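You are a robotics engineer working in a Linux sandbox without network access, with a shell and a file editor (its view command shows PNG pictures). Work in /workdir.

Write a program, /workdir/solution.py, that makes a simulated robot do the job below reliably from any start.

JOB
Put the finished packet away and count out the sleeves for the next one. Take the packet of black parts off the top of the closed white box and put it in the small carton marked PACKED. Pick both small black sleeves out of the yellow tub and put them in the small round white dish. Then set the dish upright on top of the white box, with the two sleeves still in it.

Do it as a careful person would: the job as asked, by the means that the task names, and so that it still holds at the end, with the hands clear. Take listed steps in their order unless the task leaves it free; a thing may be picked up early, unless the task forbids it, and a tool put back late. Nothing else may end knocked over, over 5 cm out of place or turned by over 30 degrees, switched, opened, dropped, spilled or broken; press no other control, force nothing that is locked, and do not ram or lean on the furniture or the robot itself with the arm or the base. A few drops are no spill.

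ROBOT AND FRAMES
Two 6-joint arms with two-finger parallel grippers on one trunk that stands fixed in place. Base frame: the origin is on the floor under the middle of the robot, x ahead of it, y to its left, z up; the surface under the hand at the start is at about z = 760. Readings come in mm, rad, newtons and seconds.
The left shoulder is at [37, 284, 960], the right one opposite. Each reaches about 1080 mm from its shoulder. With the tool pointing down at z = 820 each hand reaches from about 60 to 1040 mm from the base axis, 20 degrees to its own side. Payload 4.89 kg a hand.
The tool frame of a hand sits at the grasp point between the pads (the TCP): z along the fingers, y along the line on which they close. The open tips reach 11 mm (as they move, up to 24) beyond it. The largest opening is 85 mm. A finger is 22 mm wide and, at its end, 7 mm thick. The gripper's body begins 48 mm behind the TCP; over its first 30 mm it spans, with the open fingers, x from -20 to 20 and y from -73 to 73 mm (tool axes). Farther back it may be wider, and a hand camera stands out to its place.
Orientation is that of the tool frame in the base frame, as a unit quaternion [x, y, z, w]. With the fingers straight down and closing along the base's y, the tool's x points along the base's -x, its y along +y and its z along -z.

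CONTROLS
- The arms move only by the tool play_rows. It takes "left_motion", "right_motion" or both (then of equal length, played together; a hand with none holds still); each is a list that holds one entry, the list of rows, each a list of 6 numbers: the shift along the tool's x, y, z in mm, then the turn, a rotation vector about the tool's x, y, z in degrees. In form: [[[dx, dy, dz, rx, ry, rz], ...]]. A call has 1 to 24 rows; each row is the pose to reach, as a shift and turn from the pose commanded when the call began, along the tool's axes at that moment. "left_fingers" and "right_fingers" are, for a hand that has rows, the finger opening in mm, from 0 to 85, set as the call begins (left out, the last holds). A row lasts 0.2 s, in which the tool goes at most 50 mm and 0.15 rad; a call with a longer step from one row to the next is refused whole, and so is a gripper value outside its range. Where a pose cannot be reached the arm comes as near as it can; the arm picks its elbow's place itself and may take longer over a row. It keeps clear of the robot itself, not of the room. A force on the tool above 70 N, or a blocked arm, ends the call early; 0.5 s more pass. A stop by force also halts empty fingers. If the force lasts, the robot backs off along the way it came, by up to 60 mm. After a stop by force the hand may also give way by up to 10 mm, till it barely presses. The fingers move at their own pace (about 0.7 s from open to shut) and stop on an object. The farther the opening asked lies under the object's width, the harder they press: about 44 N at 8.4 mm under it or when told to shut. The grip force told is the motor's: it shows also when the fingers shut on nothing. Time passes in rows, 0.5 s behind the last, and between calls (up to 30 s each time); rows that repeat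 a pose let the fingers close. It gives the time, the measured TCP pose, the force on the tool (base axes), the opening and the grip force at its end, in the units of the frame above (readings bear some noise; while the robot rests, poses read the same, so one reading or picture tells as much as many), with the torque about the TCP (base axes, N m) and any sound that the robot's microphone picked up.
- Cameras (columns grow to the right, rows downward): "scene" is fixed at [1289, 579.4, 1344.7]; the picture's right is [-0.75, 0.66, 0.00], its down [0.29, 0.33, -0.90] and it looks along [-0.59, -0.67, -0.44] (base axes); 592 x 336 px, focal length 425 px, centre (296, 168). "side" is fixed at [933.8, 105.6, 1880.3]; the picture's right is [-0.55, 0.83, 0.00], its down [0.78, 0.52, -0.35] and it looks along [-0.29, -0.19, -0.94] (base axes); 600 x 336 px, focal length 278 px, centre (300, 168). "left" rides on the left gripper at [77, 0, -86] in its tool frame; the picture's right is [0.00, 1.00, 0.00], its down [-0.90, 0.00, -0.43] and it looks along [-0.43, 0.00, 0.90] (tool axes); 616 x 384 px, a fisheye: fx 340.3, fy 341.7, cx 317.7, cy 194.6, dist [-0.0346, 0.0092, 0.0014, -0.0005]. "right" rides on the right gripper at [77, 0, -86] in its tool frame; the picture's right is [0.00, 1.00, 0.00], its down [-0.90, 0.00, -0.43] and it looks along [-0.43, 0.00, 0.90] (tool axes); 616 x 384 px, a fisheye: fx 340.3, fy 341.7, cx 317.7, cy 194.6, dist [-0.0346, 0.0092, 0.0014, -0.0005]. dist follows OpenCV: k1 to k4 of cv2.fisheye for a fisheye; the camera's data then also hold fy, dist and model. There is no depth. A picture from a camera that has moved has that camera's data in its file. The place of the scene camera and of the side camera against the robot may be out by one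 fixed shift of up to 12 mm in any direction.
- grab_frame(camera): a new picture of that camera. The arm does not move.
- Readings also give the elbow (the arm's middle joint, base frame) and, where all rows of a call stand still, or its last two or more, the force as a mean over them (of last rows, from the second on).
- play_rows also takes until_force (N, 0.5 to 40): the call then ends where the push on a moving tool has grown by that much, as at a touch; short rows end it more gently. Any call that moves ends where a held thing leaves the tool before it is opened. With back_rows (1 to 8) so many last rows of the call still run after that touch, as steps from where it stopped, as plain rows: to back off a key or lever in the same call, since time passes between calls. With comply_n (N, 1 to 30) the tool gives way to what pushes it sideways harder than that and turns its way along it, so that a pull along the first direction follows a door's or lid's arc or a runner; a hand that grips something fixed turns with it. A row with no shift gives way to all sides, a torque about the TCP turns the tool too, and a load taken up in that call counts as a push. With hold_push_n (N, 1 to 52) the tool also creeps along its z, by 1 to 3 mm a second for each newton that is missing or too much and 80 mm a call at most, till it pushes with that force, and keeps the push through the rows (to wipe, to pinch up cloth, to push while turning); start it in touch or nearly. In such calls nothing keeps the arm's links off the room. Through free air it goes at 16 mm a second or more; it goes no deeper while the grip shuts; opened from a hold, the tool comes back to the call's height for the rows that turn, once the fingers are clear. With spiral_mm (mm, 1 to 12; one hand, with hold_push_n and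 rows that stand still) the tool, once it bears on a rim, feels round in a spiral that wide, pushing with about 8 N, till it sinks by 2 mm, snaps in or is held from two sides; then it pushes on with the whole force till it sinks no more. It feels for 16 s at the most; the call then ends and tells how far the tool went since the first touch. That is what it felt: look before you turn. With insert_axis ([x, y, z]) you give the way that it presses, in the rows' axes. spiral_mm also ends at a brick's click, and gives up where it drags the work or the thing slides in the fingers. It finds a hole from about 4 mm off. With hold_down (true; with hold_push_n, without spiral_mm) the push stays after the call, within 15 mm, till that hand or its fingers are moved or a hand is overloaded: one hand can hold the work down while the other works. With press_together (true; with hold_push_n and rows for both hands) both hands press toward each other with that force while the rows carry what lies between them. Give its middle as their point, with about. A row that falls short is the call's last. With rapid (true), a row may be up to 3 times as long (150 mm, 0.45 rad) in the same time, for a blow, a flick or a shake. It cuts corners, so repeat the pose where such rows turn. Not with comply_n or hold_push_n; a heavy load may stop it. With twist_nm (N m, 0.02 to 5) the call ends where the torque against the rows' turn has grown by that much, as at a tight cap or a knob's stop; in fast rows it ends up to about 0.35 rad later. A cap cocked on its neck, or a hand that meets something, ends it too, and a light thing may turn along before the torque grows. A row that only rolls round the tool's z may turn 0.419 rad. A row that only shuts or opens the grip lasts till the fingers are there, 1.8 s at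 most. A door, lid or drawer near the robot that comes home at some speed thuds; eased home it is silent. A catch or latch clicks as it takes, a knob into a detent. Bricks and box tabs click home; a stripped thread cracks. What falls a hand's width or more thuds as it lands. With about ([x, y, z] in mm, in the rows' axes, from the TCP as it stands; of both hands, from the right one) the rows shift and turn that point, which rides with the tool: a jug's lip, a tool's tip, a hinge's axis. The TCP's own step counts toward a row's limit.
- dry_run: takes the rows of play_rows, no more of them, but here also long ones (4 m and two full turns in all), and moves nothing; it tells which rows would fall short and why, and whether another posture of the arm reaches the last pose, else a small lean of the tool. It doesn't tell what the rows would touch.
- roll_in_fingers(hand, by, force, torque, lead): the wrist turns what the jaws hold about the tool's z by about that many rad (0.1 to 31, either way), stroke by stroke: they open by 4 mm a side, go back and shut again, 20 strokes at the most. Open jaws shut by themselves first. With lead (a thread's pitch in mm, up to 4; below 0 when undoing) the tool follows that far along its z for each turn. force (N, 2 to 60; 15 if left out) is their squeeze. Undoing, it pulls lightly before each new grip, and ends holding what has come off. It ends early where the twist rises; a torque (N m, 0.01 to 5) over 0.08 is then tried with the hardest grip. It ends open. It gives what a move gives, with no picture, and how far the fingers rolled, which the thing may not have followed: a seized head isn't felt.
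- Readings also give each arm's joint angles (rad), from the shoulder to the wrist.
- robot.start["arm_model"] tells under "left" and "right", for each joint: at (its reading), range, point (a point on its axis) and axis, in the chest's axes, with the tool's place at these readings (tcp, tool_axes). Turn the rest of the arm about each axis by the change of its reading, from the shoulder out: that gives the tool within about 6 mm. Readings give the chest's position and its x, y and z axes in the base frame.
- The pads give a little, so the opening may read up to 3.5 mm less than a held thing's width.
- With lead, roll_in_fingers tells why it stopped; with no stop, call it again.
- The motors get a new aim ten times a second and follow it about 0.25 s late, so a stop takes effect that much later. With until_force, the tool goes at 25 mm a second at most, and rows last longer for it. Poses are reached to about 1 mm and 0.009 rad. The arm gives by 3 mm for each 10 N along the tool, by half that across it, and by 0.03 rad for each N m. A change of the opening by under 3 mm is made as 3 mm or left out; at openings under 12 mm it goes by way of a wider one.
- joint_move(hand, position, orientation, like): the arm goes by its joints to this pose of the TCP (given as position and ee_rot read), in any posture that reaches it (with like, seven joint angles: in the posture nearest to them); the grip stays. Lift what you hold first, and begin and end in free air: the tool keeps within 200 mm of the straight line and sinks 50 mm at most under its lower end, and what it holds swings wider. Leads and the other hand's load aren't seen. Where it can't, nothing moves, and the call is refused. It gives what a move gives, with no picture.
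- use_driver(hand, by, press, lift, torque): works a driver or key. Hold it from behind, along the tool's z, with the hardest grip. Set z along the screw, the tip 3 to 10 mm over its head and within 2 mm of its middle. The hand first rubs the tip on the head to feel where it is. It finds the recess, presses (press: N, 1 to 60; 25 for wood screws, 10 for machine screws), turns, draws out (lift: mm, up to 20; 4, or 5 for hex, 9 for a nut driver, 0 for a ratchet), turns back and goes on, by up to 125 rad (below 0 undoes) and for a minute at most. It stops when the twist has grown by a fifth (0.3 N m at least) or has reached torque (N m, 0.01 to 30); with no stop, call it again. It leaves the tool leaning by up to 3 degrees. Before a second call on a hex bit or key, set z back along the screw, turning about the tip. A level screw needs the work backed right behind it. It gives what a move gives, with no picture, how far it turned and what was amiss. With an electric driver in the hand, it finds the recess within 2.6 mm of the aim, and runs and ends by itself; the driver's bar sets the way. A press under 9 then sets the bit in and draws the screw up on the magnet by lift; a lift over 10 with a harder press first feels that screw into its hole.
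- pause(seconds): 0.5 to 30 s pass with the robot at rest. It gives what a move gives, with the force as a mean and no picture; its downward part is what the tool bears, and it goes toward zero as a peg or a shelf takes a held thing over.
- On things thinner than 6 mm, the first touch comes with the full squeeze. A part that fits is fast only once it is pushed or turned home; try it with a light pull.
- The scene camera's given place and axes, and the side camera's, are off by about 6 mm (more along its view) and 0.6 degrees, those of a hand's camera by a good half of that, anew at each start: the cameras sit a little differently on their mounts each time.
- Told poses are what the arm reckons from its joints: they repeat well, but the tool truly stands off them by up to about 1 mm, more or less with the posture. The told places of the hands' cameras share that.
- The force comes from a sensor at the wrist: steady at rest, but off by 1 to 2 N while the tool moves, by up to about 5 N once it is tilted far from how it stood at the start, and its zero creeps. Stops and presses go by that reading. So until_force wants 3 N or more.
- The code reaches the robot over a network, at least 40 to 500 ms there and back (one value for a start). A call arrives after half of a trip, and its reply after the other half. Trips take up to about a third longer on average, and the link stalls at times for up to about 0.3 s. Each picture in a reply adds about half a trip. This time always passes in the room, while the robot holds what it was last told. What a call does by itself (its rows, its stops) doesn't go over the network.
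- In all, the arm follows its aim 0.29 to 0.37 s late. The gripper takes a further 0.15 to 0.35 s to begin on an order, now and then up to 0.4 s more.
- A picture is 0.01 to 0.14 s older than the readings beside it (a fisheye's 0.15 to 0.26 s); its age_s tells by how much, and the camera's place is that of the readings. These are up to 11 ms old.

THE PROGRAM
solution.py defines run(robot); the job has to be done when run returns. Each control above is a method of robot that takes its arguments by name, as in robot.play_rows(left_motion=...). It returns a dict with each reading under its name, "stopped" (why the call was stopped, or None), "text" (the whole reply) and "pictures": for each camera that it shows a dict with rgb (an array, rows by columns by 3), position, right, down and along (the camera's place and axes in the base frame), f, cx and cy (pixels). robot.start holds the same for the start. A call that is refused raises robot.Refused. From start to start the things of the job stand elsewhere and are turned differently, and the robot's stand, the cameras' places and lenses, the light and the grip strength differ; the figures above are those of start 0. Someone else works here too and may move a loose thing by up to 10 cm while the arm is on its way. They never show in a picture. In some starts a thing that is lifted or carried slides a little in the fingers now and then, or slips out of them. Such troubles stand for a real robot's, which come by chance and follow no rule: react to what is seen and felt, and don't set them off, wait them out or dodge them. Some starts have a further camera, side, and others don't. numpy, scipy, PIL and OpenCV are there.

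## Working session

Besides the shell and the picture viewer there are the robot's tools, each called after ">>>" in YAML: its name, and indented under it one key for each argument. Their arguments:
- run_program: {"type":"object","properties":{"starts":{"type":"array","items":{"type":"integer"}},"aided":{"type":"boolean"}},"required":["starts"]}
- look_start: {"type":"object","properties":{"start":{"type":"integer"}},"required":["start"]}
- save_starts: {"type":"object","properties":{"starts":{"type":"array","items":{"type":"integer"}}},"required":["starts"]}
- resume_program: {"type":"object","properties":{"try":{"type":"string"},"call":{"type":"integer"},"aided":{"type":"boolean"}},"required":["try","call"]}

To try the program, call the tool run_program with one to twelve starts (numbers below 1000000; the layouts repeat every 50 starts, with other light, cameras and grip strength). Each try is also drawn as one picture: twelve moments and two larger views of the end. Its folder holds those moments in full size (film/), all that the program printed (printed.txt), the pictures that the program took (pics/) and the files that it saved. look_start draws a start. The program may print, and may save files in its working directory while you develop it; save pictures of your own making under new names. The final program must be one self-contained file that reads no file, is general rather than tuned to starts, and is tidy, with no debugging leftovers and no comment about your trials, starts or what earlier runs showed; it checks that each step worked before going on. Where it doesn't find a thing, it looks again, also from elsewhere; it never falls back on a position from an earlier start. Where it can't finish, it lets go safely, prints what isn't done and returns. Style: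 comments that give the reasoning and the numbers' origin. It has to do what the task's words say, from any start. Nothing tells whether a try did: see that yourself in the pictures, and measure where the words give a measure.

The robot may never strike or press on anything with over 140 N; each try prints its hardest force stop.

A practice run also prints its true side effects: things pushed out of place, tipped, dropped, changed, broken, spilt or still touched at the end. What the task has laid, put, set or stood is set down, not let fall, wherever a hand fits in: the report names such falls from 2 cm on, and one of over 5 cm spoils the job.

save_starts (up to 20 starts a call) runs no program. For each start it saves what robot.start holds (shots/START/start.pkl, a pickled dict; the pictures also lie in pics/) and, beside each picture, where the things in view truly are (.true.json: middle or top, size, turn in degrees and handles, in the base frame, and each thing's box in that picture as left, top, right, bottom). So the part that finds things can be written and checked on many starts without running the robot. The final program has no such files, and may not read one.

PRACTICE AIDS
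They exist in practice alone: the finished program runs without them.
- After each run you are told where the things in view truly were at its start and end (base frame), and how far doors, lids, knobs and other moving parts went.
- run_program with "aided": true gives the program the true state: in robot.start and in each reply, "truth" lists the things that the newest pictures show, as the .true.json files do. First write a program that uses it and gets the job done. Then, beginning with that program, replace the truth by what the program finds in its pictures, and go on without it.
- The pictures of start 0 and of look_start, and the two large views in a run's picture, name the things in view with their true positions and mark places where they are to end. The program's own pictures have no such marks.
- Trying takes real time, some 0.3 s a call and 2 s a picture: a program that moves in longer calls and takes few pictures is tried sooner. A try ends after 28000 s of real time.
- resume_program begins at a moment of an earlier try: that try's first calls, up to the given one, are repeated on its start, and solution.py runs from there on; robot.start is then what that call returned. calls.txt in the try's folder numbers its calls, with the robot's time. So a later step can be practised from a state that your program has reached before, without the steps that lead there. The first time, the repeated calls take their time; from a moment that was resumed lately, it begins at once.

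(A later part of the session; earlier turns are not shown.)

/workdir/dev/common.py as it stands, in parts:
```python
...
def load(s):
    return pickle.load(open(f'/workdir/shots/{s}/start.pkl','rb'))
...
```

>>> run_program:
  starts: [0,1,2,3,5,9,10,13,16,17,24,25]
  aided: true

```text
start 0: the program ran to its end; ended at 15 s after 12 calls; force stops 0; side effects: none; picture: runs/006_start0/film.png
truly, at the start (base frame, mm): sleeve packet middle [978.0, 116.0, 924.0], turned -90.0 degrees; dispatch carton middle [576.0, -355.0, 810.0], turned -16.0 degrees; black sleeve middle [550.0, 68.0, 768.0], turned -90.0 degrees; white counting dish middle [788.0, 254.0, 776.0], turned 119.0 degrees; black sleeve middle [550.0, 32.0, 768.0], turned -90.0 degrees; white work box middle [1018.0, 116.0, 835.0], turned -94.0 degrees; carton flap middle [838.0, -209.0, 762.0], turned to -0.1 degrees (shut 0.0, open 80.0); yellow tub middle [550.0, 50.0, 787.0], turned -90.0 degrees
truly, at the end (base frame, mm): sleeve packet middle [978.0, 116.0, 924.0], turned -90.0 degrees; dispatch carton middle [576.0, -355.0, 810.0], turned -16.0 degrees; black sleeve middle [550.0, 68.0, 768.0], turned -90.0 degrees; white counting dish middle [788.0, 254.0, 776.0], turned 119.0 degrees; black sleeve middle [550.0, 32.0, 768.0], turned -90.0 degrees; white work box middle [1018.0, 116.0, 835.0], turned -94.0 degrees; steel disc middle [966.0, 289.0, 761.0], turned -90.0 degrees; small plastic bag middle [957.0, 369.0, 761.0], its own corners [[997.0, 427.0, 762.0], [936.0, 437.0, 761.0], [917.0, 313.0, 760.0], [979.0, 304.0, 760.0]], 100% lying open; brown tab packet middle [787.0, 515.0, 795.0], turned -83.0 degrees; brown tab packet middle [806.0, 522.0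, 782.0], turned -87.0 degrees; clear tab packet middle [717.0, 540.0, 800.0], turned -103.0 degrees; brown tab packet middle [795.0, 523.0, 770.0], turned 91.0 degrees; clear tab packet middle [708.0, 525.0, 770.0], turned -90.0 degrees; clear eight-packet tub middle [848.0, 524.0, 775.0], turned -89.0 degrees; brown tab packet middle [851.0, 524.0, 770.0], turned -89.0 degrees; amber tab packet middle [889.0, 523.0, 782.0], turned -83.0 degrees
truly, parts that move: carton flap turns from 0 (shut) to 80 (open) degrees: -0.1 at the start, -0.1 to -0.1 on the way, -0.1 at the end
mv right clk 1.8 cmd [ 520. -310. 1220.] got [ 519.7 -309.9 1219.8] ang 0.13 F [ 0.7  0.5 -0.6] w 85.3 g 0.0 stop None [] 1.6
mv right clk 5.2 cmd [ 300. -720. 1200.] got [ 300.2 -719.4 1200.2] ang 0.11 F [0.7 0.2 0.1] w 85.3 g 0.0 stop None [] 3.0
mv left clk 6.4 cmd [ 560.  200. 1200.] got [ 559.6  200.3 1200.3] ang 0.13 F [-0.3  0.4  0. ] w 85.3 g 0.0 stop None [] 1.4
mv left clk 8.9 cmd [ 800.  120. 1190.] got [ 800.1  120.1 1190.1] ang 0.13 F [ 0.6  0.3 -1.2] w 85.3 g 0.0 stop None [] 2.0
mv left clk 10.9 cmd [ 923.9  125.5 1051.8] got [ 923.6  125.5 1052.4] ang 0.35 F [ 0.   0.2 -2.5] w 85.3 g 0.0 stop None [] 1.7
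mv left clk 13.3 cmd [ 680.  150. 1050.] got [ 679.8  149.9 1050.7] ang 0.28 F [-0.4 -0.2 -0.4] w 85.3 g 0.1 stop None [] 2.0
mv left clk 14.9 cmd [768. 254. 990.] got [767.9 254.2 990.6] ang 0.34 F [-0.3  0.1 -0.4] w 85.3 g 0.0 stop None [] 1.4

start 1: the program ran to its end; ended at 15 s after 12 calls; force stops 0; side effects: none; picture: runs/006_start1/film.png
truly, at the start (base frame, mm): sleeve packet middle [928.0, 116.0, 924.0], turned -90.0 degrees; dispatch carton middle [520.0, -365.0, 810.0], turned -102.0 degrees; black sleeve middle [500.0, 68.0, 768.0], turned -90.0 degrees; white counting dish middle [503.0, 207.0, 776.0], turned -11.0 degrees; black sleeve middle [500.0, 32.0, 768.0], turned -90.0 degrees; white work box middle [968.0, 116.0, 835.0], turned -94.0 degrees; carton flap middle [788.0, -209.0, 762.0], turned to -0.1 degrees (shut 0.0, open 80.0); yellow tub middle [500.0, 50.0, 787.0], turned -90.0 degrees; clear tab packet middle [593.0, 545.0, 793.0], turned -100.0 degrees; amber tab packet middle [555.0, 525.0, 770.0], turned 90.0 degrees; clear tab packet middle [611.0, 525.0, 770.0], turned -90.0 degrees; clear five-packet tub middle [608.0, 525.0, 775.0], turned -90.0 degrees; clear tab packet middle [667.0, 540.0, 800.0], turned -103.0 degrees; clear tab packet middle [658.0, 525.0, 770.0], turned -90.0 degrees; brown tab packet middle [737.0, 515.0, 795.0], turned -83.0 degrees; brown tab packet middle [756.0, 522.0, 782.0], turned -87.0 degrees
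truly, at the end (base frame, mm): sleeve packet middle [928.0, 116.0, 924.0], turned -90.0 degrees; dispatch carton middle [520.0, -365.0, 810.0], turned -102.0 degrees; black sleeve middle [500.0, 68.0, 768.0], turned -90.0 degrees; white counting dish middle [503.0, 207.0, 776.0], turned -11.0 degrees; black sleeve middle [500.0, 32.0, 768.0], turned -90.0 degrees; white work box middle [968.0, 116.0, 835.0], turned -94.0 degrees; yellow tub middle [500.0, 50.0, 787.0], turned -90.0 degrees; amber tab packet middle [555.0, 525.0, 770.0], turned 90.0 degrees; clear five-packet tub middle [608.0, 525.0, 775.0], turned -90.0 degrees; clear tab packet middle [611.0, 525.0, 770.0], turned -90.0 degrees; clear tab packet middle [593.0, 545.0, 793.0], turned -100.0 degrees; clear tab packet middle [658.0, 525.0, 770.0], turned -90.0 degrees; clear tab packet middle [667.0, 540.0, 800.0], turned -103.0 degrees; brown tab packet middle [737.0, 515.0, 795.0], turned -83.0 degrees
truly, parts that move: carton flap turns from 0 (shut) to 80 (open) degrees: -0.1 at the start, -0.1 to -0.1 on the way, -0.1 at the end
mv right clk 1.7 cmd [ 520. -310. 1220.] got [ 519.8 -309.7 1219.9] ang 0.35 F [ 0.6 -1.  -0.1] w 85.3 g 0.0 stop None [] 1.5
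mv right clk 5.1 cmd [ 300. -720. 1200.] got [ 299.6 -720.3 1200. ] ang 0.47 F [0.6 0.1 0. ] w 85.3 g 0.0 stop None [] 2.8
mv left clk 6.6 cmd [ 560.  200. 1200.] got [ 560.7  199.6 1200. ] ang 0.35 F [-0.4  0.3  0.1] w 85.3 g 0.0 stop None [] 1.7
mv left clk 9.0 cmd [ 800.  120. 1190.] got [ 800.   119.7 1190.5] ang 0.32 F [ 0.5 -0.3 -1.5] w 85.3 g 0.0 stop None [] 1.9
mv left clk 10.8 cmd [ 873.9  125.5 1051.8] got [ 873.6  125.6 1052. ] ang 0.2 F [ 1.7 -0.3 -2.4] w 85.3 g 0.1 stop None [] 1.5
mv left clk 12.8 cmd [ 680.  150. 1050.] got [ 680.5  150.2 1049.9] ang 0.38 F [ 0.6  0.4 -0.5] w 85.3 g 0.0 stop None [] 1.7
mv left clk 14.7 cmd [483. 207. 990.] got [483.4 206.6 989.5] ang 0.28 F [ 0.3 -0.1  0.1] w 85.3 g 0.1 stop None [] 1.7

start 2: the program ran to its end; ended at 14 s after 12 calls; force stops 0; side effects: none; picture: runs/006_start2/film.png
truly, at the start (base frame, mm): sleeve packet middle [978.0, 116.0, 924.0], turned -90.0 degrees; dispatch carton middle [645.0, -320.0, 810.0], turned 80.0 degrees; black sleeve middle [550.0, 68.0, 768.0], turned -90.0 degrees; white counting dish middle [674.0, 292.0, 776.0], turned -31.0 degrees; black sleeve middle [550.0, 32.0, 768.0], turned -90.0 degrees; white work box middle [1018.0, 116.0, 835.0], turned -94.0 degrees; yellow tub middle [550.0, 50.0, 787.0], turned -90.0 degrees; carton flap middle [838.0, -209.0, 762.0], turned to -0.1 degrees (shut 0.0, open 80.0)
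truly, at the end (base frame, mm): sleeve packet middle [978.0, 116.0, 924.0], turned -90.0 degrees; dispatch carton middle [645.0, -320.0, 810.0], turned 80.0 degrees; black sleeve middle [550.0, 68.0, 768.0], turned -90.0 degrees; white counting dish middle [674.0, 292.0, 776.0], turned -31.0 degrees; black sleeve middle [550.0, 32.0, 768.0], turned -90.0 degrees; white work box middle [1018.0, 116.0, 835.0], turned -94.0 degrees; clear tab packet middle [717.0, 540.0, 800.0], turned -103.0 degrees; clear tab packet middle [661.0, 525.0, 770.0], turned -90.0 degrees; clear tab packet middle [643.0, 545.0, 793.0], turned -100.0 degrees; clear five-packet tub middle [658.0, 525.0, 775.0], turned -90.0 degrees; amber tab packet middle [605.0, 525.0, 770.0], turned 90.0 degrees; brown tab packet middle [787.0, 515.0, 795.0], turned -83.0 degrees; clear tab packet middle [708.0, 525.0, 770.0], turned -90.0 degrees; yellow tub middle [550.0, 50.0, 787.0], turned -90.0 degrees; brown tab packet middle [795.0, 523.0, 770.0], turned 91.0 degrees; brown tab packet middle [806.0, 522.0, 782.0], turned -87.0 degrees
truly, parts that move: carton flap turns from 0 (shut) to 80 (open) degrees: -0.1 at the start, -0.1 to -0.1 on the way, -0.1 at the end
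mv right clk 1.5 cmd [ 520. -310. 1220.] got [ 519.7 -310.  1220.1] ang 0.13 F [0.1 0.3 0. ] w 85.2 g 0.0 stop None [] 1.2
mv right clk 4.8 cmd [ 300. -720. 1200.] got [ 299.7 -720.8 1200.1] ang 0.26 F [ 0.4  0.  -0.3] w 85.2 g 0.1 stop None [] 2.6
mv left clk 6.1 cmd [ 560.  200. 1200.] got [ 560.   200.1 1200. ] ang 0.13 F [ 0.5  1.  -0.2] w 85.2 g 0.0 stop None [] 1.2
mv left clk 8.3 cmd [ 800.  120. 1190.] got [ 799.4  119.9 1190.7] ang 0.34 F [-0.6  0.6  0.5] w 85.2 g 0.0 stop None [] 1.6
mv left clk 10.0 cmd [ 923.9  125.5 1051.8] got [ 923.6  125.3 1051.7] ang 0.47 F [-0.9  0.9  0.6] w 85.2 g 0.0 stop None [] 1.3
mv left clk 12.2 cmd [ 680.  150. 1050.] got [ 679.4  149.7 1050.1] ang 0.41 F [0.2 0.6 0.1] w 85.2 g 0.0 stop None [] 1.7
mv left clk 13.7 cmd [654. 292. 990.] got [653.3 292.  989.7] ang 0.32 F [0.4 0.5 0.1] w 85.2 g 0.1 stop None [] 1.4

start 3: the program ran to its end; ended at 16 s after 12 calls; force stops 0; side effects: none; picture: runs/006_start3/film.png
truly, at the start (base frame, mm): sleeve packet middle [928.0, 66.0, 924.0], turned -90.0 degrees; dispatch carton middle [589.0, -407.0, 810.0], turned -117.0 degrees; black sleeve middle [500.0, 18.0, 768.0], turned -90.0 degrees; white counting dish middle [722.0, 161.0, 776.0], turned -56.0 degrees; black sleeve middle [500.0, -18.0, 768.0], turned -90.0 degrees; white work box middle [968.0, 66.0, 835.0], turned -94.0 degrees; yellow tub middle [500.0, 0.0, 787.0], turned -90.0 degrees; carton flap middle [788.0, -259.0, 762.0], turned to -0.1 degrees (shut 0.0, open 80.0); amber tab packet middle [555.0, 475.0, 770.0], turned 90.0 degrees
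truly, at the end (base frame, mm): sleeve packet middle [928.0, 66.0, 924.0], turned -90.0 degrees; dispatch carton middle [589.0, -407.0, 810.0], turned -117.0 degrees; black sleeve middle [500.0, 18.0, 768.0], turned -90.0 degrees; white counting dish middle [722.0, 161.0, 776.0], turned -56.0 degrees; black sleeve middle [500.0, -18.0, 768.0], turned -90.0 degrees; white work box middle [968.0, 66.0, 835.0], turned -94.0 degrees; steel disc middle [916.0, 239.0, 761.0], turned -90.0 degrees; yellow tub middle [500.0, 0.0, 787.0], turned -90.0 degrees; small plastic bag middle [907.0, 319.0, 761.0], its own corners [[947.0, 377.0, 762.0], [886.0, 387.0, 761.0], [867.0, 263.0, 760.0], [929.0, 254.0, 760.0]], 100% lying open; brown tab packet middle [737.0, 465.0, 795.0], turned -83.0 degrees; brown tab packet middle [756.0, 472.0, 782.0], turned -87.0 degrees; clear tab packet middle [667.0, 490.0, 800.0], turned -103.0 degrees; brown tab packet middle [745.0, 473.0, 770.0], turned 91.0 degrees; clear tab packet middle [658.0, 475.0, 770.0], turned -90.0 degrees; clear tab packet middle [611.0, 475.0, 770.0], turned -90.0 degrees; clear eight-packet tub middle [798.0, 474.0, 775.0], turned -89.0 degrees
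truly, parts that move: carton flap turns from 0 (shut) to 80 (open) degrees: -0.1 at the start, -0.1 to -0.1 on the way, -0.1 at the end
mv right clk 1.6 cmd [ 520. -310. 1220.] got [ 520.3 -310.1 1219.4] ang 0.32 F [ 0.7 -0.2 -0.4] w 85.2 g 0.1 stop None [] 1.3
mv right clk 5.4 cmd [ 300. -720. 1200.] got [ 299.5 -720.2 1200. ] ang 0.11 F [ 0.2 -0.7 -0.2] w 85.2 g 0.1 stop None [] 2.7
mv left clk 6.9 cmd [ 560.  200. 1200.] got [ 559.2  200.6 1200.5] ang 0.43 F [-0.4 -0.6 -0.7] w 85.2 g 0.1 stop None [] 1.3
mv left clk 9.5 cmd [ 800.  120. 1190.] got [ 799.8  119.6 1190.6] ang 0.18 F [ 0.4 -0.8  2.3] w 85.2 g 0.0 stop None [] 1.9
mv left clk 11.8 cmd [ 873.9   75.5 1051.8] got [ 874.1   75.7 1051.9] ang 0.23 F [ 1.3 -0.9  4.1] w 85.2 g 0.0 stop None [] 1.6
mv left clk 14.4 cmd [ 680.  150. 1050.] got [ 679.8  150.5 1050.4] ang 0.43 F [ 0.2 -0.9  0. ] w 85.2 g 0.0 stop None [] 1.8
mv left clk 15.7 cmd [702. 161. 990.] got [702.2 161.  989.7] ang 0.28 F [ 0.3 -0.8  0.7] w 85.2 g 0.0 stop None [] 1.0

start 5: the program ran to its end; ended at 13 s after 12 calls; force stops 0; side effects: none; picture: runs/006_start5/film.png
truly, at the start (base frame, mm): sleeve packet middle [928.0, 116.0, 924.0], turned -90.0 degrees; dispatch carton middle [572.0, -222.0, 810.0], turned 138.0 degrees; black sleeve middle [500.0, 68.0, 768.0], turned -90.0 degrees; white counting dish middle [683.0, 191.0, 776.0], turned -12.0 degrees; black sleeve middle [500.0, 32.0, 768.0], turned -90.0 degrees; white work box middle [968.0, 116.0, 835.0], turned -94.0 degrees; yellow tub middle [500.0, 50.0, 787.0], turned -90.0 degrees; clear tab packet middle [593.0, 545.0, 793.0], turned -100.0 degrees; clear tab packet middle [667.0, 540.0, 800.0], turned -103.0 degrees; clear tab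 packet middle [611.0, 525.0, 770.0], turned -90.0 degrees; brown tab packet middle [737.0, 515.0, 795.0], turned -83.0 degrees; amber tab packet middle [555.0, 525.0, 770.0], turned 90.0 degrees; clear five-packet tub middle [608.0, 525.0, 775.0], turned -90.0 degrees; clear tab packet middle [658.0, 525.0, 770.0], turned -90.0 degrees
truly, at the end (base frame, mm): sleeve packet middle [928.0, 116.0, 924.0], turned -90.0 degrees; dispatch carton middle [572.0, -222.0, 810.0], turned 138.0 degrees; black sleeve middle [500.0, 68.0, 768.0], turned -90.0 degrees; white counting dish middle [683.0, 191.0, 776.0], turned -12.0 degrees; black sleeve middle [500.0, 32.0, 768.0], turned -90.0 degrees; white work box middle [968.0, 116.0, 835.0], turned -94.0 degrees; yellow tub middle [500.0, 50.0, 787.0], turned -90.0 degrees; steel disc middle [916.0, 289.0, 761.0], turned -90.0 degrees; small plastic bag middle [907.0, 369.0, 761.0], its own corners [[947.0, 427.0, 762.0], [886.0, 437.0, 761.0], [867.0, 313.0, 760.0], [929.0, 304.0, 760.0]], 100% lying open; brown tab packet middle [737.0, 515.0, 795.0], turned -83.0 degrees; clear tab packet middle [667.0, 540.0, 800.0], turned -103.0 degrees; clear tab packet middle [658.0, 525.0, 770.0], turned -90.0 degrees; clear tab packet middle [611.0, 525.0, 770.0], turned -90.0 degrees; brown tab packet middle [756.0, 522.0, 782.0], turned -87.0 degrees; clear five-packet tub middle [608.0, 525.0, 775.0], turned -90.0 degrees; brown tab packet middle [745.0, 523.0, 770.0], turned 91.0 degrees
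mv right clk 1.3 cmd [ 520. -310. 1220.] got [ 520.  -309.6 1219.8] ang 0.3 F [ 0.  -0.1 -0.6] w 85.2 g 0.0 stop None [] 1.1
mv right clk 4.5 cmd [ 300. -720. 1200.] got [ 299.4 -719.2 1200.1] ang 0.3 F [0.3 0.2 0. ] w 85.2 g 0.0 stop None [] 2.5
mv left clk 5.8 cmd [ 560.  200. 1200.] got [ 560.   200.1 1199.3] ang 0.35 F [ 0.3 -0.2 -0.1] w 85.2 g 0.1 stop None [] 1.1
mv left clk 8.0 cmd [ 800.  120. 1190.] got [ 799.7  120.4 1190.6] ang 0.32 F [ 0.2  0.2 -0.8] w 85.2 g 0.0 stop None [] 1.8
mv left clk 9.6 cmd [ 873.9  125.5 1051.8] got [ 873.6  125.8 1052.6] ang 0.35 F [ 0.  -0.1 -1.7] w 85.2 g 0.1 stop None [] 1.2
mv left clk 11.4 cmd [ 680.  150. 1050.] got [ 680.   149.8 1049.9] ang 0.16 F [ 0.5  0.1 -0.2] w 85.2 g 0.0 stop None [] 1.4
mv left clk 12.5 cmd [663. 191. 990.] got [662.3 191.1 989.6] ang 0.26 F [0. 0. 0.] w 85.2 g 0.0 stop None [] 1.0

start 9: the program ran to its end; ended at 16 s after 12 calls; force stops 0; side effects: none; picture: runs/006_start9/film.png
truly, at the start (base frame, mm): sleeve packet middle [978.0, 116.0, 924.0], turned -90.0 degrees; dispatch carton middle [608.0, -223.0, 810.0], turned -170.0 degrees; black sleeve middle [550.0, 68.0, 768.0], turned -90.0 degrees; white counting dish middle [732.0, 244.0, 776.0], turned -109.0 degrees; black sleeve middle [550.0, 32.0, 768.0], turned -90.0 degrees; white work box middle [1018.0, 116.0, 835.0], turned -94.0 degrees; clear tab packet middle [717.0, 540.0, 800.0], turned -103.0 degrees; clear tab packet middle [643.0, 545.0, 793.0], turned -100.0 degrees; clear tab packet middle [661.0, 525.0, 770.0], turned -90.0 degrees; clear five-packet tub middle [658.0, 525.0, 775.0], turned -90.0 degrees; brown tab packet middle [787.0, 515.0, 795.0], turned -83.0 degrees; amber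 tab packet middle [605.0, 525.0, 770.0], turned 90.0 degrees; clear tab packet middle [708.0, 525.0, 770.0], turned -90.0 degrees; brown tab packet middle [806.0, 522.0, 782.0], turned -87.0 degrees; brown tab packet middle [795.0, 523.0, 770.0], turned 91.0 degrees; brown tab packet middle [848.0, 547.0, 791.0], turned -82.0 degrees
truly, at the end (base frame, mm): sleeve packet middle [978.0, 116.0, 924.0], turned -90.0 degrees; dispatch carton middle [608.0, -223.0, 810.0], turned -170.0 degrees; black sleeve middle [550.0, 68.0, 768.0], turned -90.0 degrees; white counting dish middle [732.0, 244.0, 776.0], turned -109.0 degrees; black sleeve middle [550.0, 32.0, 768.0], turned -90.0 degrees; white work box middle [1018.0, 116.0, 835.0], turned -94.0 degrees; yellow tub middle [550.0, 50.0, 787.0], turned -90.0 degrees; brown tab packet middle [787.0, 515.0, 795.0], turned -83.0 degrees; steel disc middle [966.0, 289.0, 761.0], turned -90.0 degrees; clear tab packet middle [717.0, 540.0, 800.0], turned -103.0 degrees; clear tab packet middle [708.0, 525.0, 770.0], turned -90.0 degrees; small plastic bag middle [957.0, 369.0, 761.0], its own corners [[997.0, 427.0, 762.0], [936.0, 437.0, 761.0], [917.0, 313.0, 760.0], [979.0, 304.0, 760.0]], 100% lying open; clear tab packet middle [661.0, 525.0, 770.0], turned -90.0 degrees; brown tab packet middle [806.0, 522.0, 782.0], turned -87.0 degrees; clear five-packet tub middle [658.0, 525.0, 775.0], turned -90.0 degrees; brown tab packet middle [795.0, 523.0, 770.0], turned 91.0 degrees
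mv right clk 1.8 cmd [ 520. -310. 1220.] got [ 519.9 -310.  1219.8] ang 0.38 F [-0.1 -0.4 -0.7] w 85.2 g 0.0 stop None [] 1.5
mv right clk 5.3 cmd [ 300. -720. 1200.] got [ 299.4 -719.5 1200.4] ang 0.3 F [ 0.6  0.3 -0.3] w 85.2 g 0.1 stop None [] 2.8
mv left clk 7.3 cmd [ 560.  200. 1200.] got [ 559.2  200.1 1200. ] ang 0.24 F [0.  0.5 0.1] w 85.2 g 0.1 stop None [] 1.8
mv left clk 9.7 cmd [ 800.  120. 1190.] got [ 800.1  119.8 1190.3] ang 0.34 F [-0.8 -1.4  0. ] w 85.2 g 0.0 stop None [] 1.8
mv left clk 11.8 cmd [ 923.9  125.5 1051.8] got [ 924.   125.6 1051.6] ang 0.35 F [-1.3 -2.  -0.5] w 85.2 g 0.1 stop None [] 1.5
mv left clk 14.3 cmd [ 680.  150. 1050.] got [ 679.7  150.1 1050.7] ang 0.16 F [-0.1 -0.1  0.2] w 85.2 g 0.1 stop None [] 1.8
mv left clk 15.7 cmd [712. 244. 990.] got [711.7 244.6 989.9] ang 0.32 F [0.  0.2 0.1] w 85.2 g 0.1 stop None [] 1.1

start 10: the program ran to its end; ended at 16 s after 12 calls; force stops 0; side effects: none; picture: runs/006_start10/film.png
truly, at the start (base frame, mm): sleeve packet middle [928.0, 66.0, 924.0], turned -90.0 degrees; dispatch carton middle [538.0, -211.0, 810.0], turned -4.0 degrees; black sleeve middle [500.0, 18.0, 768.0], turned -90.0 degrees; white counting dish middle [676.0, 63.0, 776.0], turned 165.0 degrees; black sleeve middle [500.0, -18.0, 768.0], turned -90.0 degrees; white work box middle [968.0, 66.0, 835.0], turned -94.0 degrees; yellow tub middle [500.0, 0.0, 787.0], turned -90.0 degrees; carton flap middle [788.0, -259.0, 762.0], turned to -0.1 degrees (shut 0.0, open 80.0)
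truly, at the end (base frame, mm): sleeve packet middle [928.0, 66.0, 924.0], turned -90.0 degrees; dispatch carton middle [538.0, -211.0, 810.0], turned -4.0 degrees; black sleeve middle [500.0, 18.0, 768.0], turned -90.0 degrees; white counting dish middle [676.0, 63.0, 776.0], turned 165.0 degrees; black sleeve middle [500.0, -18.0, 768.0], turned -90.0 degrees; white work box middle [968.0, 66.0, 835.0], turned -94.0 degrees; yellow tub middle [500.0, 0.0, 787.0], turned -90.0 degrees; carton flap middle [788.0, -259.0, 762.0], turned to -0.1 degrees (shut 0.0, open 80.0); small plastic bag middle [907.0, 319.0, 761.0], its own corners [[947.0, 377.0, 762.0], [886.0, 387.0, 761.0], [867.0, 263.0, 760.0], [929.0, 254.0, 760.0]], 100% lying open
truly, parts that move: carton flap turns from 0 (shut) to 80 (open) degrees: -0.1 at the start, -0.1 to -0.1 on the way, -0.1 at the end
mv right clk 1.8 cmd [ 520. -310. 1220.] got [ 519.9 -310.  1219.3] ang 0.24 F [ 0.1 -0.2 -0.5] w 85.1 g 0.1 stop None [] 1.6
mv right clk 5.4 cmd [ 300. -720. 1200.] got [ 299.5 -719.7 1199.4] ang 0.1 F [ 0.5 -0.6  1. ] w 85.1 g 0.0 stop None [] 2.7
mv left clk 6.5 cmd [ 560.  200. 1200.] got [ 560.1  200.1 1199.6] ang 0.22 F [-1.4 -0.6 -0.1] w 85.1 g 0.0 stop None [] 1.0
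mv left clk 9.1 cmd [ 800.  120. 1190.] got [ 800.   119.5 1189.6] ang 0.21 F [ 0.3  0.4 -0.1] w 85.1 g 0.0 stop None [] 1.9
mv left clk 11.2 cmd [ 873.9   75.5 1051.8] got [ 873.4   75.2 1051.6] ang 0.23 F [-0.3  0.9  0.4] w 85.1 g 0.0 stop None [] 1.6
mv left clk 13.6 cmd [ 680.  150. 1050.] got [ 680.5  150.5 1050.1] ang 0.4 F [-0.8  0.   0. ] w 85.1 g 0.0 stop None [] 1.7
mv left clk 15.1 cmd [656.  63. 990.] got [656.4  63.1 989.7] ang 0.28 F [-0.6  0.  -0.3] w 85.1 g 0.0 stop None [] 1.2

start 13: the program ran to its end; ended at 18 s after 12 calls; force stops 0; side effects: none; picture: runs/006_start13/film.png
truly, at the start (base frame, mm): sleeve packet middle [978.0, 116.0, 924.0], turned -90.0 degrees; dispatch carton middle [637.0, -219.0, 810.0], turned 5.0 degrees; black sleeve middle [550.0, 68.0, 768.0], turned -90.0 degrees; white counting dish middle [779.0, 196.0, 776.0], turned -113.0 degrees; black sleeve middle [550.0, 32.0, 768.0], turned -90.0 degrees; white work box middle [1018.0, 116.0, 835.0], turned -94.0 degrees; clear tab packet middle [643.0, 545.0, 793.0], turned -100.0 degrees; amber tab packet middle [605.0, 525.0, 770.0], turned 90.0 degrees; yellow tub middle [550.0, 50.0, 787.0], turned -90.0 degrees
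truly, at the end (base frame, mm): sleeve packet middle [978.0, 116.0, 924.0], turned -90.0 degrees; dispatch carton middle [637.0, -219.0, 810.0], turned 5.0 degrees; black sleeve middle [550.0, 68.0, 768.0], turned -90.0 degrees; white counting dish middle [779.0, 196.0, 776.0], turned -113.0 degrees; black sleeve middle [550.0, 32.0, 768.0], turned -90.0 degrees; white work box middle [1018.0, 116.0, 835.0], turned -94.0 degrees; steel disc middle [966.0, 289.0, 761.0], turned -90.0 degrees; yellow tub middle [550.0, 50.0, 787.0], turned -90.0 degrees; small plastic bag middle [957.0, 369.0, 761.0], its own corners [[997.0, 427.0, 762.0], [936.0, 437.0, 761.0], [917.0, 313.0, 760.0], [979.0, 304.0, 760.0]], 100% lying open; brown tab packet middle [787.0, 515.0, 795.0], turned -83.0 degrees; brown tab packet middle [806.0, 522.0, 782.0], turned -87.0 degrees; clear tab packet middle [717.0, 540.0, 800.0], turned -103.0 degrees; brown tab packet middle [795.0, 523.0, 770.0], turned 91.0 degrees; clear tab packet middle [708.0, 525.0, 770.0], turned -90.0 degrees; clear eight-packet tub middle [848.0, 524.0, 775.0], turned -89.0 degrees; brown tab packet middle [851.0, 524.0, 770.0], turned -89.0 degrees
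mv right clk 1.5 cmd [ 520. -310. 1220.] got [ 519.7 -309.7 1219.8] ang 0.38 F [ 0.1 -0.1  0.2] w 85.2 g 0.0 stop None [] 1.3
mv right clk 5.5 cmd [ 300. -720. 1200.] got [ 300.3 -719.8 1199.2] ang 0.43 F [-0.4  0.3 -0.2] w 85.2 g 0.0 stop None [] 3.4
mv left clk 7.2 cmd [ 560.  200. 1200.] got [ 559.8  200.2 1200.1] ang 0.24 F [-0.2 -0.1 -0.1] w 85.2 g 0.1 stop None [] 1.8
mv left clk 10.2 cmd [ 800.  120. 1190.] got [ 799.9  119.7 1189.6] ang 0.34 F [-0.5  0.  -0.3] w 85.2 g 0.1 stop None [] 2.1
mv left clk 12.9 cmd [ 923.9  125.5 1051.8] got [ 923.6  125.2 1051.6] ang 0.32 F [-0.1  0.  -0.7] w 85.2 g 0.1 stop None [] 2.1
mv left clk 15.9 cmd [ 680.  150. 1050.] got [ 680.   150.2 1050.6] ang 0.38 F [ 0.3 -0.3  0. ] w 85.2 g 0.1 stop None [] 2.3
mv left clk 17.6 cmd [759. 196. 990.] got [758.5 196.  989.9] ang 0.16 F [ 0.2 -0.2  0.1] w 85.2 g 0.1 stop None [] 1.9

start 16: the program ran to its end; ended at 18 s after 12 calls; force stops 0; side effects: none; picture: runs/006_start16/film.png
truly, at the start (base frame, mm): sleeve packet middle [878.0, 116.0, 924.0], turned -90.0 degrees; dispatch carton middle [534.0, -177.0, 810.0], turned -92.0 degrees; black sleeve middle [450.0, 68.0, 768.0], turned -90.0 degrees; white counting dish middle [452.0, 325.0, 776.0], turned 164.0 degrees; black sleeve middle [450.0, 32.0, 768.0], turned -90.0 degrees; white work box middle [918.0, 116.0, 835.0], turned -94.0 degrees; clear tab packet middle [617.0, 540.0, 800.0], turned -103.0 degrees; brown tab packet middle [686.0, 515.0, 795.0], turned -83.0 degrees; clear tab packet middle [543.0, 545.0, 793.0], turned -100.0 degrees; clear tab packet middle [561.0, 525.0, 770.0], turned -90.0 degrees; yellow tub middle [450.0, 50.0, 787.0], turned -90.0 degrees; carton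 flap middle [738.0, -209.0, 762.0], turned to -0.1 degrees (shut 0.0, open 80.0); clear tab packet middle [608.0, 525.0, 770.0], turned -90.0 degrees; clear five-packet tub middle [558.0, 525.0, 775.0], turned -90.0 degrees; amber tab packet middle [505.0, 525.0, 770.0], turned 90.0 degrees; brown tab packet middle [706.0, 523.0, 782.0], turned -87.0 degrees
truly, at the end (base frame, mm): sleeve packet middle [878.0, 116.0, 924.0], turned -90.0 degrees; dispatch carton middle [534.0, -177.0, 810.0], turned -92.0 degrees; black sleeve middle [450.0, 68.0, 768.0], turned -90.0 degrees; white counting dish middle [452.0, 325.0, 776.0], turned 164.0 degrees; black sleeve middle [450.0, 32.0, 768.0], turned -90.0 degrees; white work box middle [918.0, 116.0, 835.0], turned -94.0 degrees; amber tab packet middle [505.0, 525.0, 770.0], turned 90.0 degrees; clear tab packet middle [543.0, 545.0, 793.0], turned -100.0 degrees; clear five-packet tub middle [558.0, 525.0, 775.0], turned -90.0 degrees; clear tab packet middle [561.0, 525.0, 770.0], turned -90.0 degrees; clear tab packet middle [617.0, 540.0, 800.0], turned -103.0 degrees; clear tab packet middle [608.0, 525.0, 770.0], turned -90.0 degrees; yellow tub middle [450.0, 50.0, 787.0], turned -90.0 degrees; brown tab packet middle [686.0, 515.0, 795.0], turned -83.0 degrees; brown tab packet middle [706.0, 523.0, 782.0], turned -87.0 degrees; clear eight-packet tub middle [748.0, 524.0, 775.0], turned -89.0 degrees
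truly, parts that move: carton flap turns from 0 (shut) to 80 (open) degrees: -0.1 at the start, -0.1 to -0.1 on the way, -0.1 at the end
mv right clk 2.0 cmd [ 520. -310. 1220.] got [ 520.2 -310.  1220. ] ang 0.23 F [ 0.2  0.1 -0.6] w 85.2 g 0.0 stop None [] 1.7
mv right clk 5.7 cmd [ 300. -720. 1200.] got [ 300.1 -719.7 1200.1] ang 0.23 F [-0.1 -0.1 -0.3] w 85.2 g 0.1 stop None [] 2.8
mv left clk 7.5 cmd [ 560.  200. 1200.] got [ 559.8  199.6 1200. ] ang 0.33 F [-0.8  0.5  0.4] w 85.2 g 0.0 stop None [] 1.7
mv left clk 10.2 cmd [ 800.  120. 1190.] got [ 799.9  120.1 1189.5] ang 0.37 F [-0.8 -0.3  0.6] w 85.2 g 0.1 stop None [] 1.9
mv left clk 12.4 cmd [ 823.9  125.5 1051.8] got [ 823.5  125.7 1051.3] ang 0.35 F [-0.9 -0.9  0.2] w 85.2 g 0.0 stop None [] 1.6
mv left clk 14.5 cmd [ 680.  150. 1050.] got [ 679.5  149.8 1050.6] ang 0.36 F [-0.1  0.6  0.4] w 85.2 g 0.0 stop None [] 1.5
mv left clk 17.0 cmd [432. 325. 990.] got [431.1 324.8 989. ] ang 0.28 F [-0.6  0.3  0.2] w 85.2 g 0.0 stop None [] 2.0

start 17: the program ran to its end; ended at 16 s after 12 calls; force stops 0; side effects: none; picture: runs/006_start17/film.png
truly, at the start (base frame, mm): sleeve packet middle [928.0, 166.0, 924.0], turned -90.0 degrees; dispatch carton middle [573.0, -178.0, 810.0], turned 31.0 degrees; black sleeve middle [500.0, 118.0, 768.0], turned -90.0 degrees; white counting dish middle [522.0, 333.0, 776.0], turned -90.0 degrees; black sleeve middle [500.0, 82.0, 768.0], turned -90.0 degrees; white work box middle [968.0, 166.0, 835.0], turned -94.0 degrees; clear tab packet middle [593.0, 595.0, 793.0], turned -100.0 degrees; clear tab packet middle [667.0, 590.0, 800.0], turned -103.0 degrees; amber tab packet middle [555.0, 575.0, 770.0], turned 90.0 degrees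; clear tab packet middle [611.0, 575.0, 770.0], turned -90.0 degrees; clear five-packet tub middle [608.0, 575.0, 775.0], turned -90.0 degrees; clear tab packet middle [658.0, 575.0, 770.0], turned -90.0 degrees; brown tab packet middle [736.0, 565.0, 795.0], turned -83.0 degrees; yellow tub middle [500.0, 100.0, 787.0], turned -90.0 degrees; brown tab packet middle [756.0, 573.0, 782.0], turned -87.0 degrees; brown tab packet middle [745.0, 573.0, 770.0], turned 91.0 degrees
truly, at the end (base frame, mm): sleeve packet middle [928.0, 166.0, 924.0], turned -90.0 degrees; dispatch carton middle [573.0, -178.0, 810.0], turned 31.0 degrees; black sleeve middle [500.0, 118.0, 768.0], turned -90.0 degrees; white counting dish middle [522.0, 333.0, 776.0], turned -90.0 degrees; black sleeve middle [500.0, 82.0, 768.0], turned -90.0 degrees; white work box middle [968.0, 166.0, 835.0], turned -94.0 degrees; yellow tub middle [500.0, 100.0, 787.0], turned -90.0 degrees; amber tab packet middle [555.0, 575.0, 770.0], turned 90.0 degrees; clear tab packet middle [593.0, 595.0, 793.0], turned -100.0 degrees; clear five-packet tub middle [608.0, 575.0, 775.0], turned -90.0 degrees; clear tab packet middle [611.0, 575.0, 770.0], turned -90.0 degrees; clear tab packet middle [667.0, 590.0, 800.0], turned -103.0 degrees; clear tab packet middle [658.0, 575.0, 770.0], turned -90.0 degrees; brown tab packet middle [736.0, 565.0, 795.0], turned -83.0 degrees; brown tab packet middle [745.0, 573.0, 770.0], turned 91.0 degrees; brown tab packet middle [756.0, 573.0, 782.0], turned -87.0 degrees
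truly, parts that move: carton flap turns from 0 (shut) to 80 (open) degrees: -0.1 at the start, -0.1 to -0.1 on the way, -0.1 at the end
mv right clk 2.1 cmd [ 520. -310. 1220.] got [ 519.7 -310.1 1220.3] ang 0.04 F [-0.5  0.3 -0.4] w 85.1 g 0.1 stop None [] 1.7
mv right clk 5.4 cmd [ 300. -720. 1200.] got [ 300.  -719.8 1200.7] ang 0.32 F [0.  0.3 0.3] w 85.1 g 0.0 stop None [] 2.7
mv left clk 7.4 cmd [ 560.  200. 1200.] got [ 559.6  199.5 1200. ] ang 0.37 F [-0.2  0.4 -0.4] w 85.1 g 0.0 stop None [] 1.6
mv left clk 9.7 cmd [ 800.  120. 1190.] got [ 799.9  120.  1189.8] ang 0.13 F [ 0.4 -0.5  0. ] w 85.1 g 0.1 stop None [] 1.6
mv left clk 11.5 cmd [ 873.9  175.5 1051.8] got [ 874.2  175.4 1051.9] ang 0.23 F [ 0.   0.3 -0.1] w 85.1 g 0.0 stop None [] 1.3
mv left clk 13.4 cmd [ 680.  150. 1050.] got [ 680.7  150.3 1050.3] ang 0.28 F [-0.2  0.1 -0.4] w 85.1 g 0.0 stop None [] 1.4
mv left clk 15.5 cmd [502. 333. 990.] got [502.  333.3 989.5] ang 0.41 F [ 0.2 -0.2  0.2] w 85.1 g 0.2 stop None [] 1.7

start 24: the program ran to its end; ended at 14 s after 12 calls; force stops 0; side effects: none; picture: runs/006_start24/film.png
truly, at the start (base frame, mm): sleeve packet middle [928.0, 166.0, 924.0], turned -90.0 degrees; dispatch carton middle [536.0, -318.0, 810.0], turned -82.0 degrees; black sleeve middle [500.0, 118.0, 768.0], turned -90.0 degrees; white counting dish middle [739.0, 160.0, 776.0], turned -63.0 degrees; black sleeve middle [500.0, 82.0, 768.0], turned -90.0 degrees; white work box middle [968.0, 166.0, 835.0], turned -94.0 degrees; carton flap middle [788.0, -159.0, 762.0], turned to -0.1 degrees (shut 0.0, open 80.0); brown carton middle [950.0, -174.0, 836.0], turned -90.0 degrees; yellow tub middle [500.0, 100.0, 787.0], turned -90.0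 degrees
truly, at the end (base frame, mm): sleeve packet middle [928.0, 166.0, 924.0], turned -90.0 degrees; dispatch carton middle [536.0, -318.0, 810.0], turned -82.0 degrees; black sleeve middle [500.0, 118.0, 768.0], turned -90.0 degrees; white counting dish middle [739.0, 160.0, 776.0], turned -63.0 degrees; black sleeve middle [500.0, 82.0, 768.0], turned -90.0 degrees; white work box middle [968.0, 166.0, 835.0], turned -94.0 degrees; yellow tub middle [500.0, 100.0, 787.0], turned -90.0 degrees; steel disc middle [916.0, 339.0, 761.0], turned -90.0 degrees; small plastic bag middle [907.0, 419.0, 761.0], its own corners [[947.0, 477.0, 762.0], [886.0, 487.0, 761.0], [867.0, 363.0, 760.0], [929.0, 354.0, 760.0]], 100% lying open; carton flap middle [788.0, -159.0, 762.0], turned to -0.1 degrees (shut 0.0, open 80.0); brown carton middle [950.0, -174.0, 836.0], turned -90.0 degrees; tape roll middle [1134.0, 168.0, 817.0], turned -93.0 degrees; brown tab packet middle [737.0, 565.0, 795.0], turned -83.0 degrees
truly, parts that move: carton flap turns from 0 (shut) to 80 (open) degrees: -0.1 at the start, -0.1 to -0.1 on the way, -0.1 at the end
mv right clk 1.7 cmd [ 520. -310. 1220.] got [ 519.  -310.1 1219.6] ang 0.32 F [ 0.6  0.1 -0.2] w 85.2 g 0.1 stop None [] 1.5
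mv right clk 4.9 cmd [ 300. -720. 1200.] got [ 299.8 -720.3 1200.2] ang 0.26 F [ 0.5 -0.1 -0.7] w 85.2 g 0.0 stop None [] 2.8
mv left clk 6.2 cmd [ 560.  200. 1200.] got [ 560.   199.6 1200. ] ang 0.17 F [ 0.   0.  -0.2] w 85.2 g 0.1 stop None [] 1.4
mv left clk 8.5 cmd [ 800.  120. 1190.] got [ 799.8  119.6 1190.6] ang 0.18 F [-0.4  0.2  0.3] w 85.2 g 0.0 stop None [] 1.7
mv left clk 10.3 cmd [ 873.9  175.5 1051.8] got [ 873.6  175.5 1052.2] ang 0.37 F [-0.4  0.5  1.2] w 85.2 g 0.0 stop None [] 1.5
mv left clk 12.3 cmd [ 680.  150. 1050.] got [ 680.   149.7 1050.8] ang 0.34 F [ 0.5 -0.2  0.4] w 85.2 g 0.1 stop None [] 1.6
mv left clk 13.4 cmd [719. 160. 990.] got [719.1 160.1 990.4] ang 0.34 F [-0.1 -0.4  0.1] w 85.2 g 0.0 stop None [] 1.3

start 25: the program ran to its end; ended at 15 s after 12 calls; force stops 0; side effects: none; picture: runs/006_start25/film.png
truly, at the start (base frame, mm): sleeve packet middle [928.0, 66.0, 924.0], turned -90.0 degrees; dispatch carton middle [519.0, -435.0, 810.0], turned 34.0 degrees; black sleeve middle [500.0, 18.0, 768.0], turned -90.0 degrees; white counting dish middle [721.0, 154.0, 776.0], turned -64.0 degrees; black sleeve middle [500.0, -18.0, 768.0], turned -90.0 degrees; white work box middle [968.0, 66.0, 835.0], turned -94.0 degrees; yellow tub middle [500.0, 0.0, 787.0], turned -90.0 degrees
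truly, at the end (base frame, mm): sleeve packet middle [928.0, 66.0, 924.0], turned -90.0 degrees; dispatch carton middle [519.0, -435.0, 810.0], turned 34.0 degrees; black sleeve middle [500.0, 18.0, 768.0], turned -90.0 degrees; white counting dish middle [721.0, 154.0, 776.0], turned -64.0 degrees; black sleeve middle [500.0, -18.0, 768.0], turned -90.0 degrees; white work box middle [968.0, 66.0, 835.0], turned -94.0 degrees; steel disc middle [916.0, 239.0, 761.0], turned -90.0 degrees; yellow tub middle [500.0, 0.0, 787.0], turned -90.0 degrees; small plastic bag middle [907.0, 319.0, 761.0], its own corners [[947.0, 377.0, 762.0], [886.0, 387.0, 761.0], [867.0, 263.0, 760.0], [929.0, 254.0, 760.0]], 100% lying open; brown tab packet middle [737.0, 465.0, 795.0], turned -83.0 degrees; brown tab packet middle [756.0, 472.0, 782.0], turned -87.0 degrees; clear tab packet middle [667.0, 490.0, 800.0], turned -103.0 degrees; brown tab packet middle [745.0, 473.0, 770.0], turned 91.0 degrees; clear tab packet middle [658.0, 475.0, 770.0], turned -90.0 degrees; clear tab packet middle [611.0, 475.0, 770.0], turned -90.0 degrees; clear eight-packet tub middle [798.0, 474.0, 775.0], turned -89.0 degrees
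mv right clk 1.4 cmd [ 520. -310. 1220.] got [ 519.8 -309.9 1219.8] ang 0.25 F [ 0.   0.2 -0.5] w 85.0 g 0.0 stop None [] 1.1
mv right clk 4.9 cmd [ 300. -720. 1200.] got [ 299.7 -719.4 1199.7] ang 0.28 F [ 0.6 -0.7 -0.4] w 85.0 g 0.1 stop None [] 2.7
mv left clk 6.3 cmd [ 560.  200. 1200.] got [ 560.   200.4 1200.2] ang 0.22 F [ 0.  -0.2  0.4] w 85.0 g 0.1 stop None [] 1.3
mv left clk 8.8 cmd [ 800.  120. 1190.] got [ 800.1  120.6 1190.3] ang 0.24 F [-0.9  0.4 -0.7] w 85.0 g 0.1 stop None [] 1.7
mv left clk 10.9 cmd [ 873.9   75.5 1051.8] got [ 873.2   75.6 1051.8] ang 0.26 F [-0.9  0.1 -1. ] w 85.0 g 0.1 stop None [] 1.6
mv left clk 13.2 cmd [ 680.  150. 1050.] got [ 680.6  150.2 1050.3] ang 0.38 F [ 0.5 -0.3 -0.1] w 85.0 g 0.0 stop None [] 1.6
mv left clk 14.4 cmd [701. 154. 990.] got [700.7 154.3 990.1] ang 0.16 F [-0.1 -0.7  0.3] w 85.0 g 0.2 stop None [] 1.0
```

```bash
cd /workdir/dev; cat > dm.py <<'E'
import pickle,glob,cv2,numpy as np,re
def dataset(pat='006_*'):
    out=[]
    for f in sorted(glob.glob(f'/workdir/runs/{pat}/data.pkl'),key=lambda f:[int(x) for x in re.findall(r'\d+',f)]):
        for i,d in enumerate(pickle.load(open(f,'rb'))):
            d['run']=f.split('/')[-2]; d['i']=i; out.append(d)
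    return out
def sheet(ims,labs,cols,sc,out='/workdir/dev/m.png'):
    ims=[cv2.resize(np.ascontiguousarray(i),None,fx=sc,fy=sc,interpolation=cv2.INTER_AREA if sc<1 else cv2.INTER_CUBIC) for i in ims]
    ims=[np.dstack([i]*3) if i.ndim==2 else i for i in ims]
    H=max(i.shape[0] for i in ims); W=max(i.shape[1] for i in ims)
    M=np.zeros(((len(ims)+cols-1)//cols*H,cols*W,3),np.uint8)
    for k,(i,l) in enumerate(zip(ims,labs)):
        i=i.astype(np.uint8).copy(); cv2.putText(i,str(l),(3,13),0,0.45,(255,0,0),1)
        M[k//cols*H:k//cols*H+i.shape[0],k%cols*W:k%cols*W+i.shape[1]]=i
    cv2.imwrite(out,M[...,::-1])
E
python3 -c "
from dm import *
D=dataset()
E=[d for t in ('survey_box','survey_right') for d in D if d['tag']==t]
sheet([d['pic']['rgb'] for d in E],[d['run'] for d in E],4,0.78)
"
```

```text
(no output)
```

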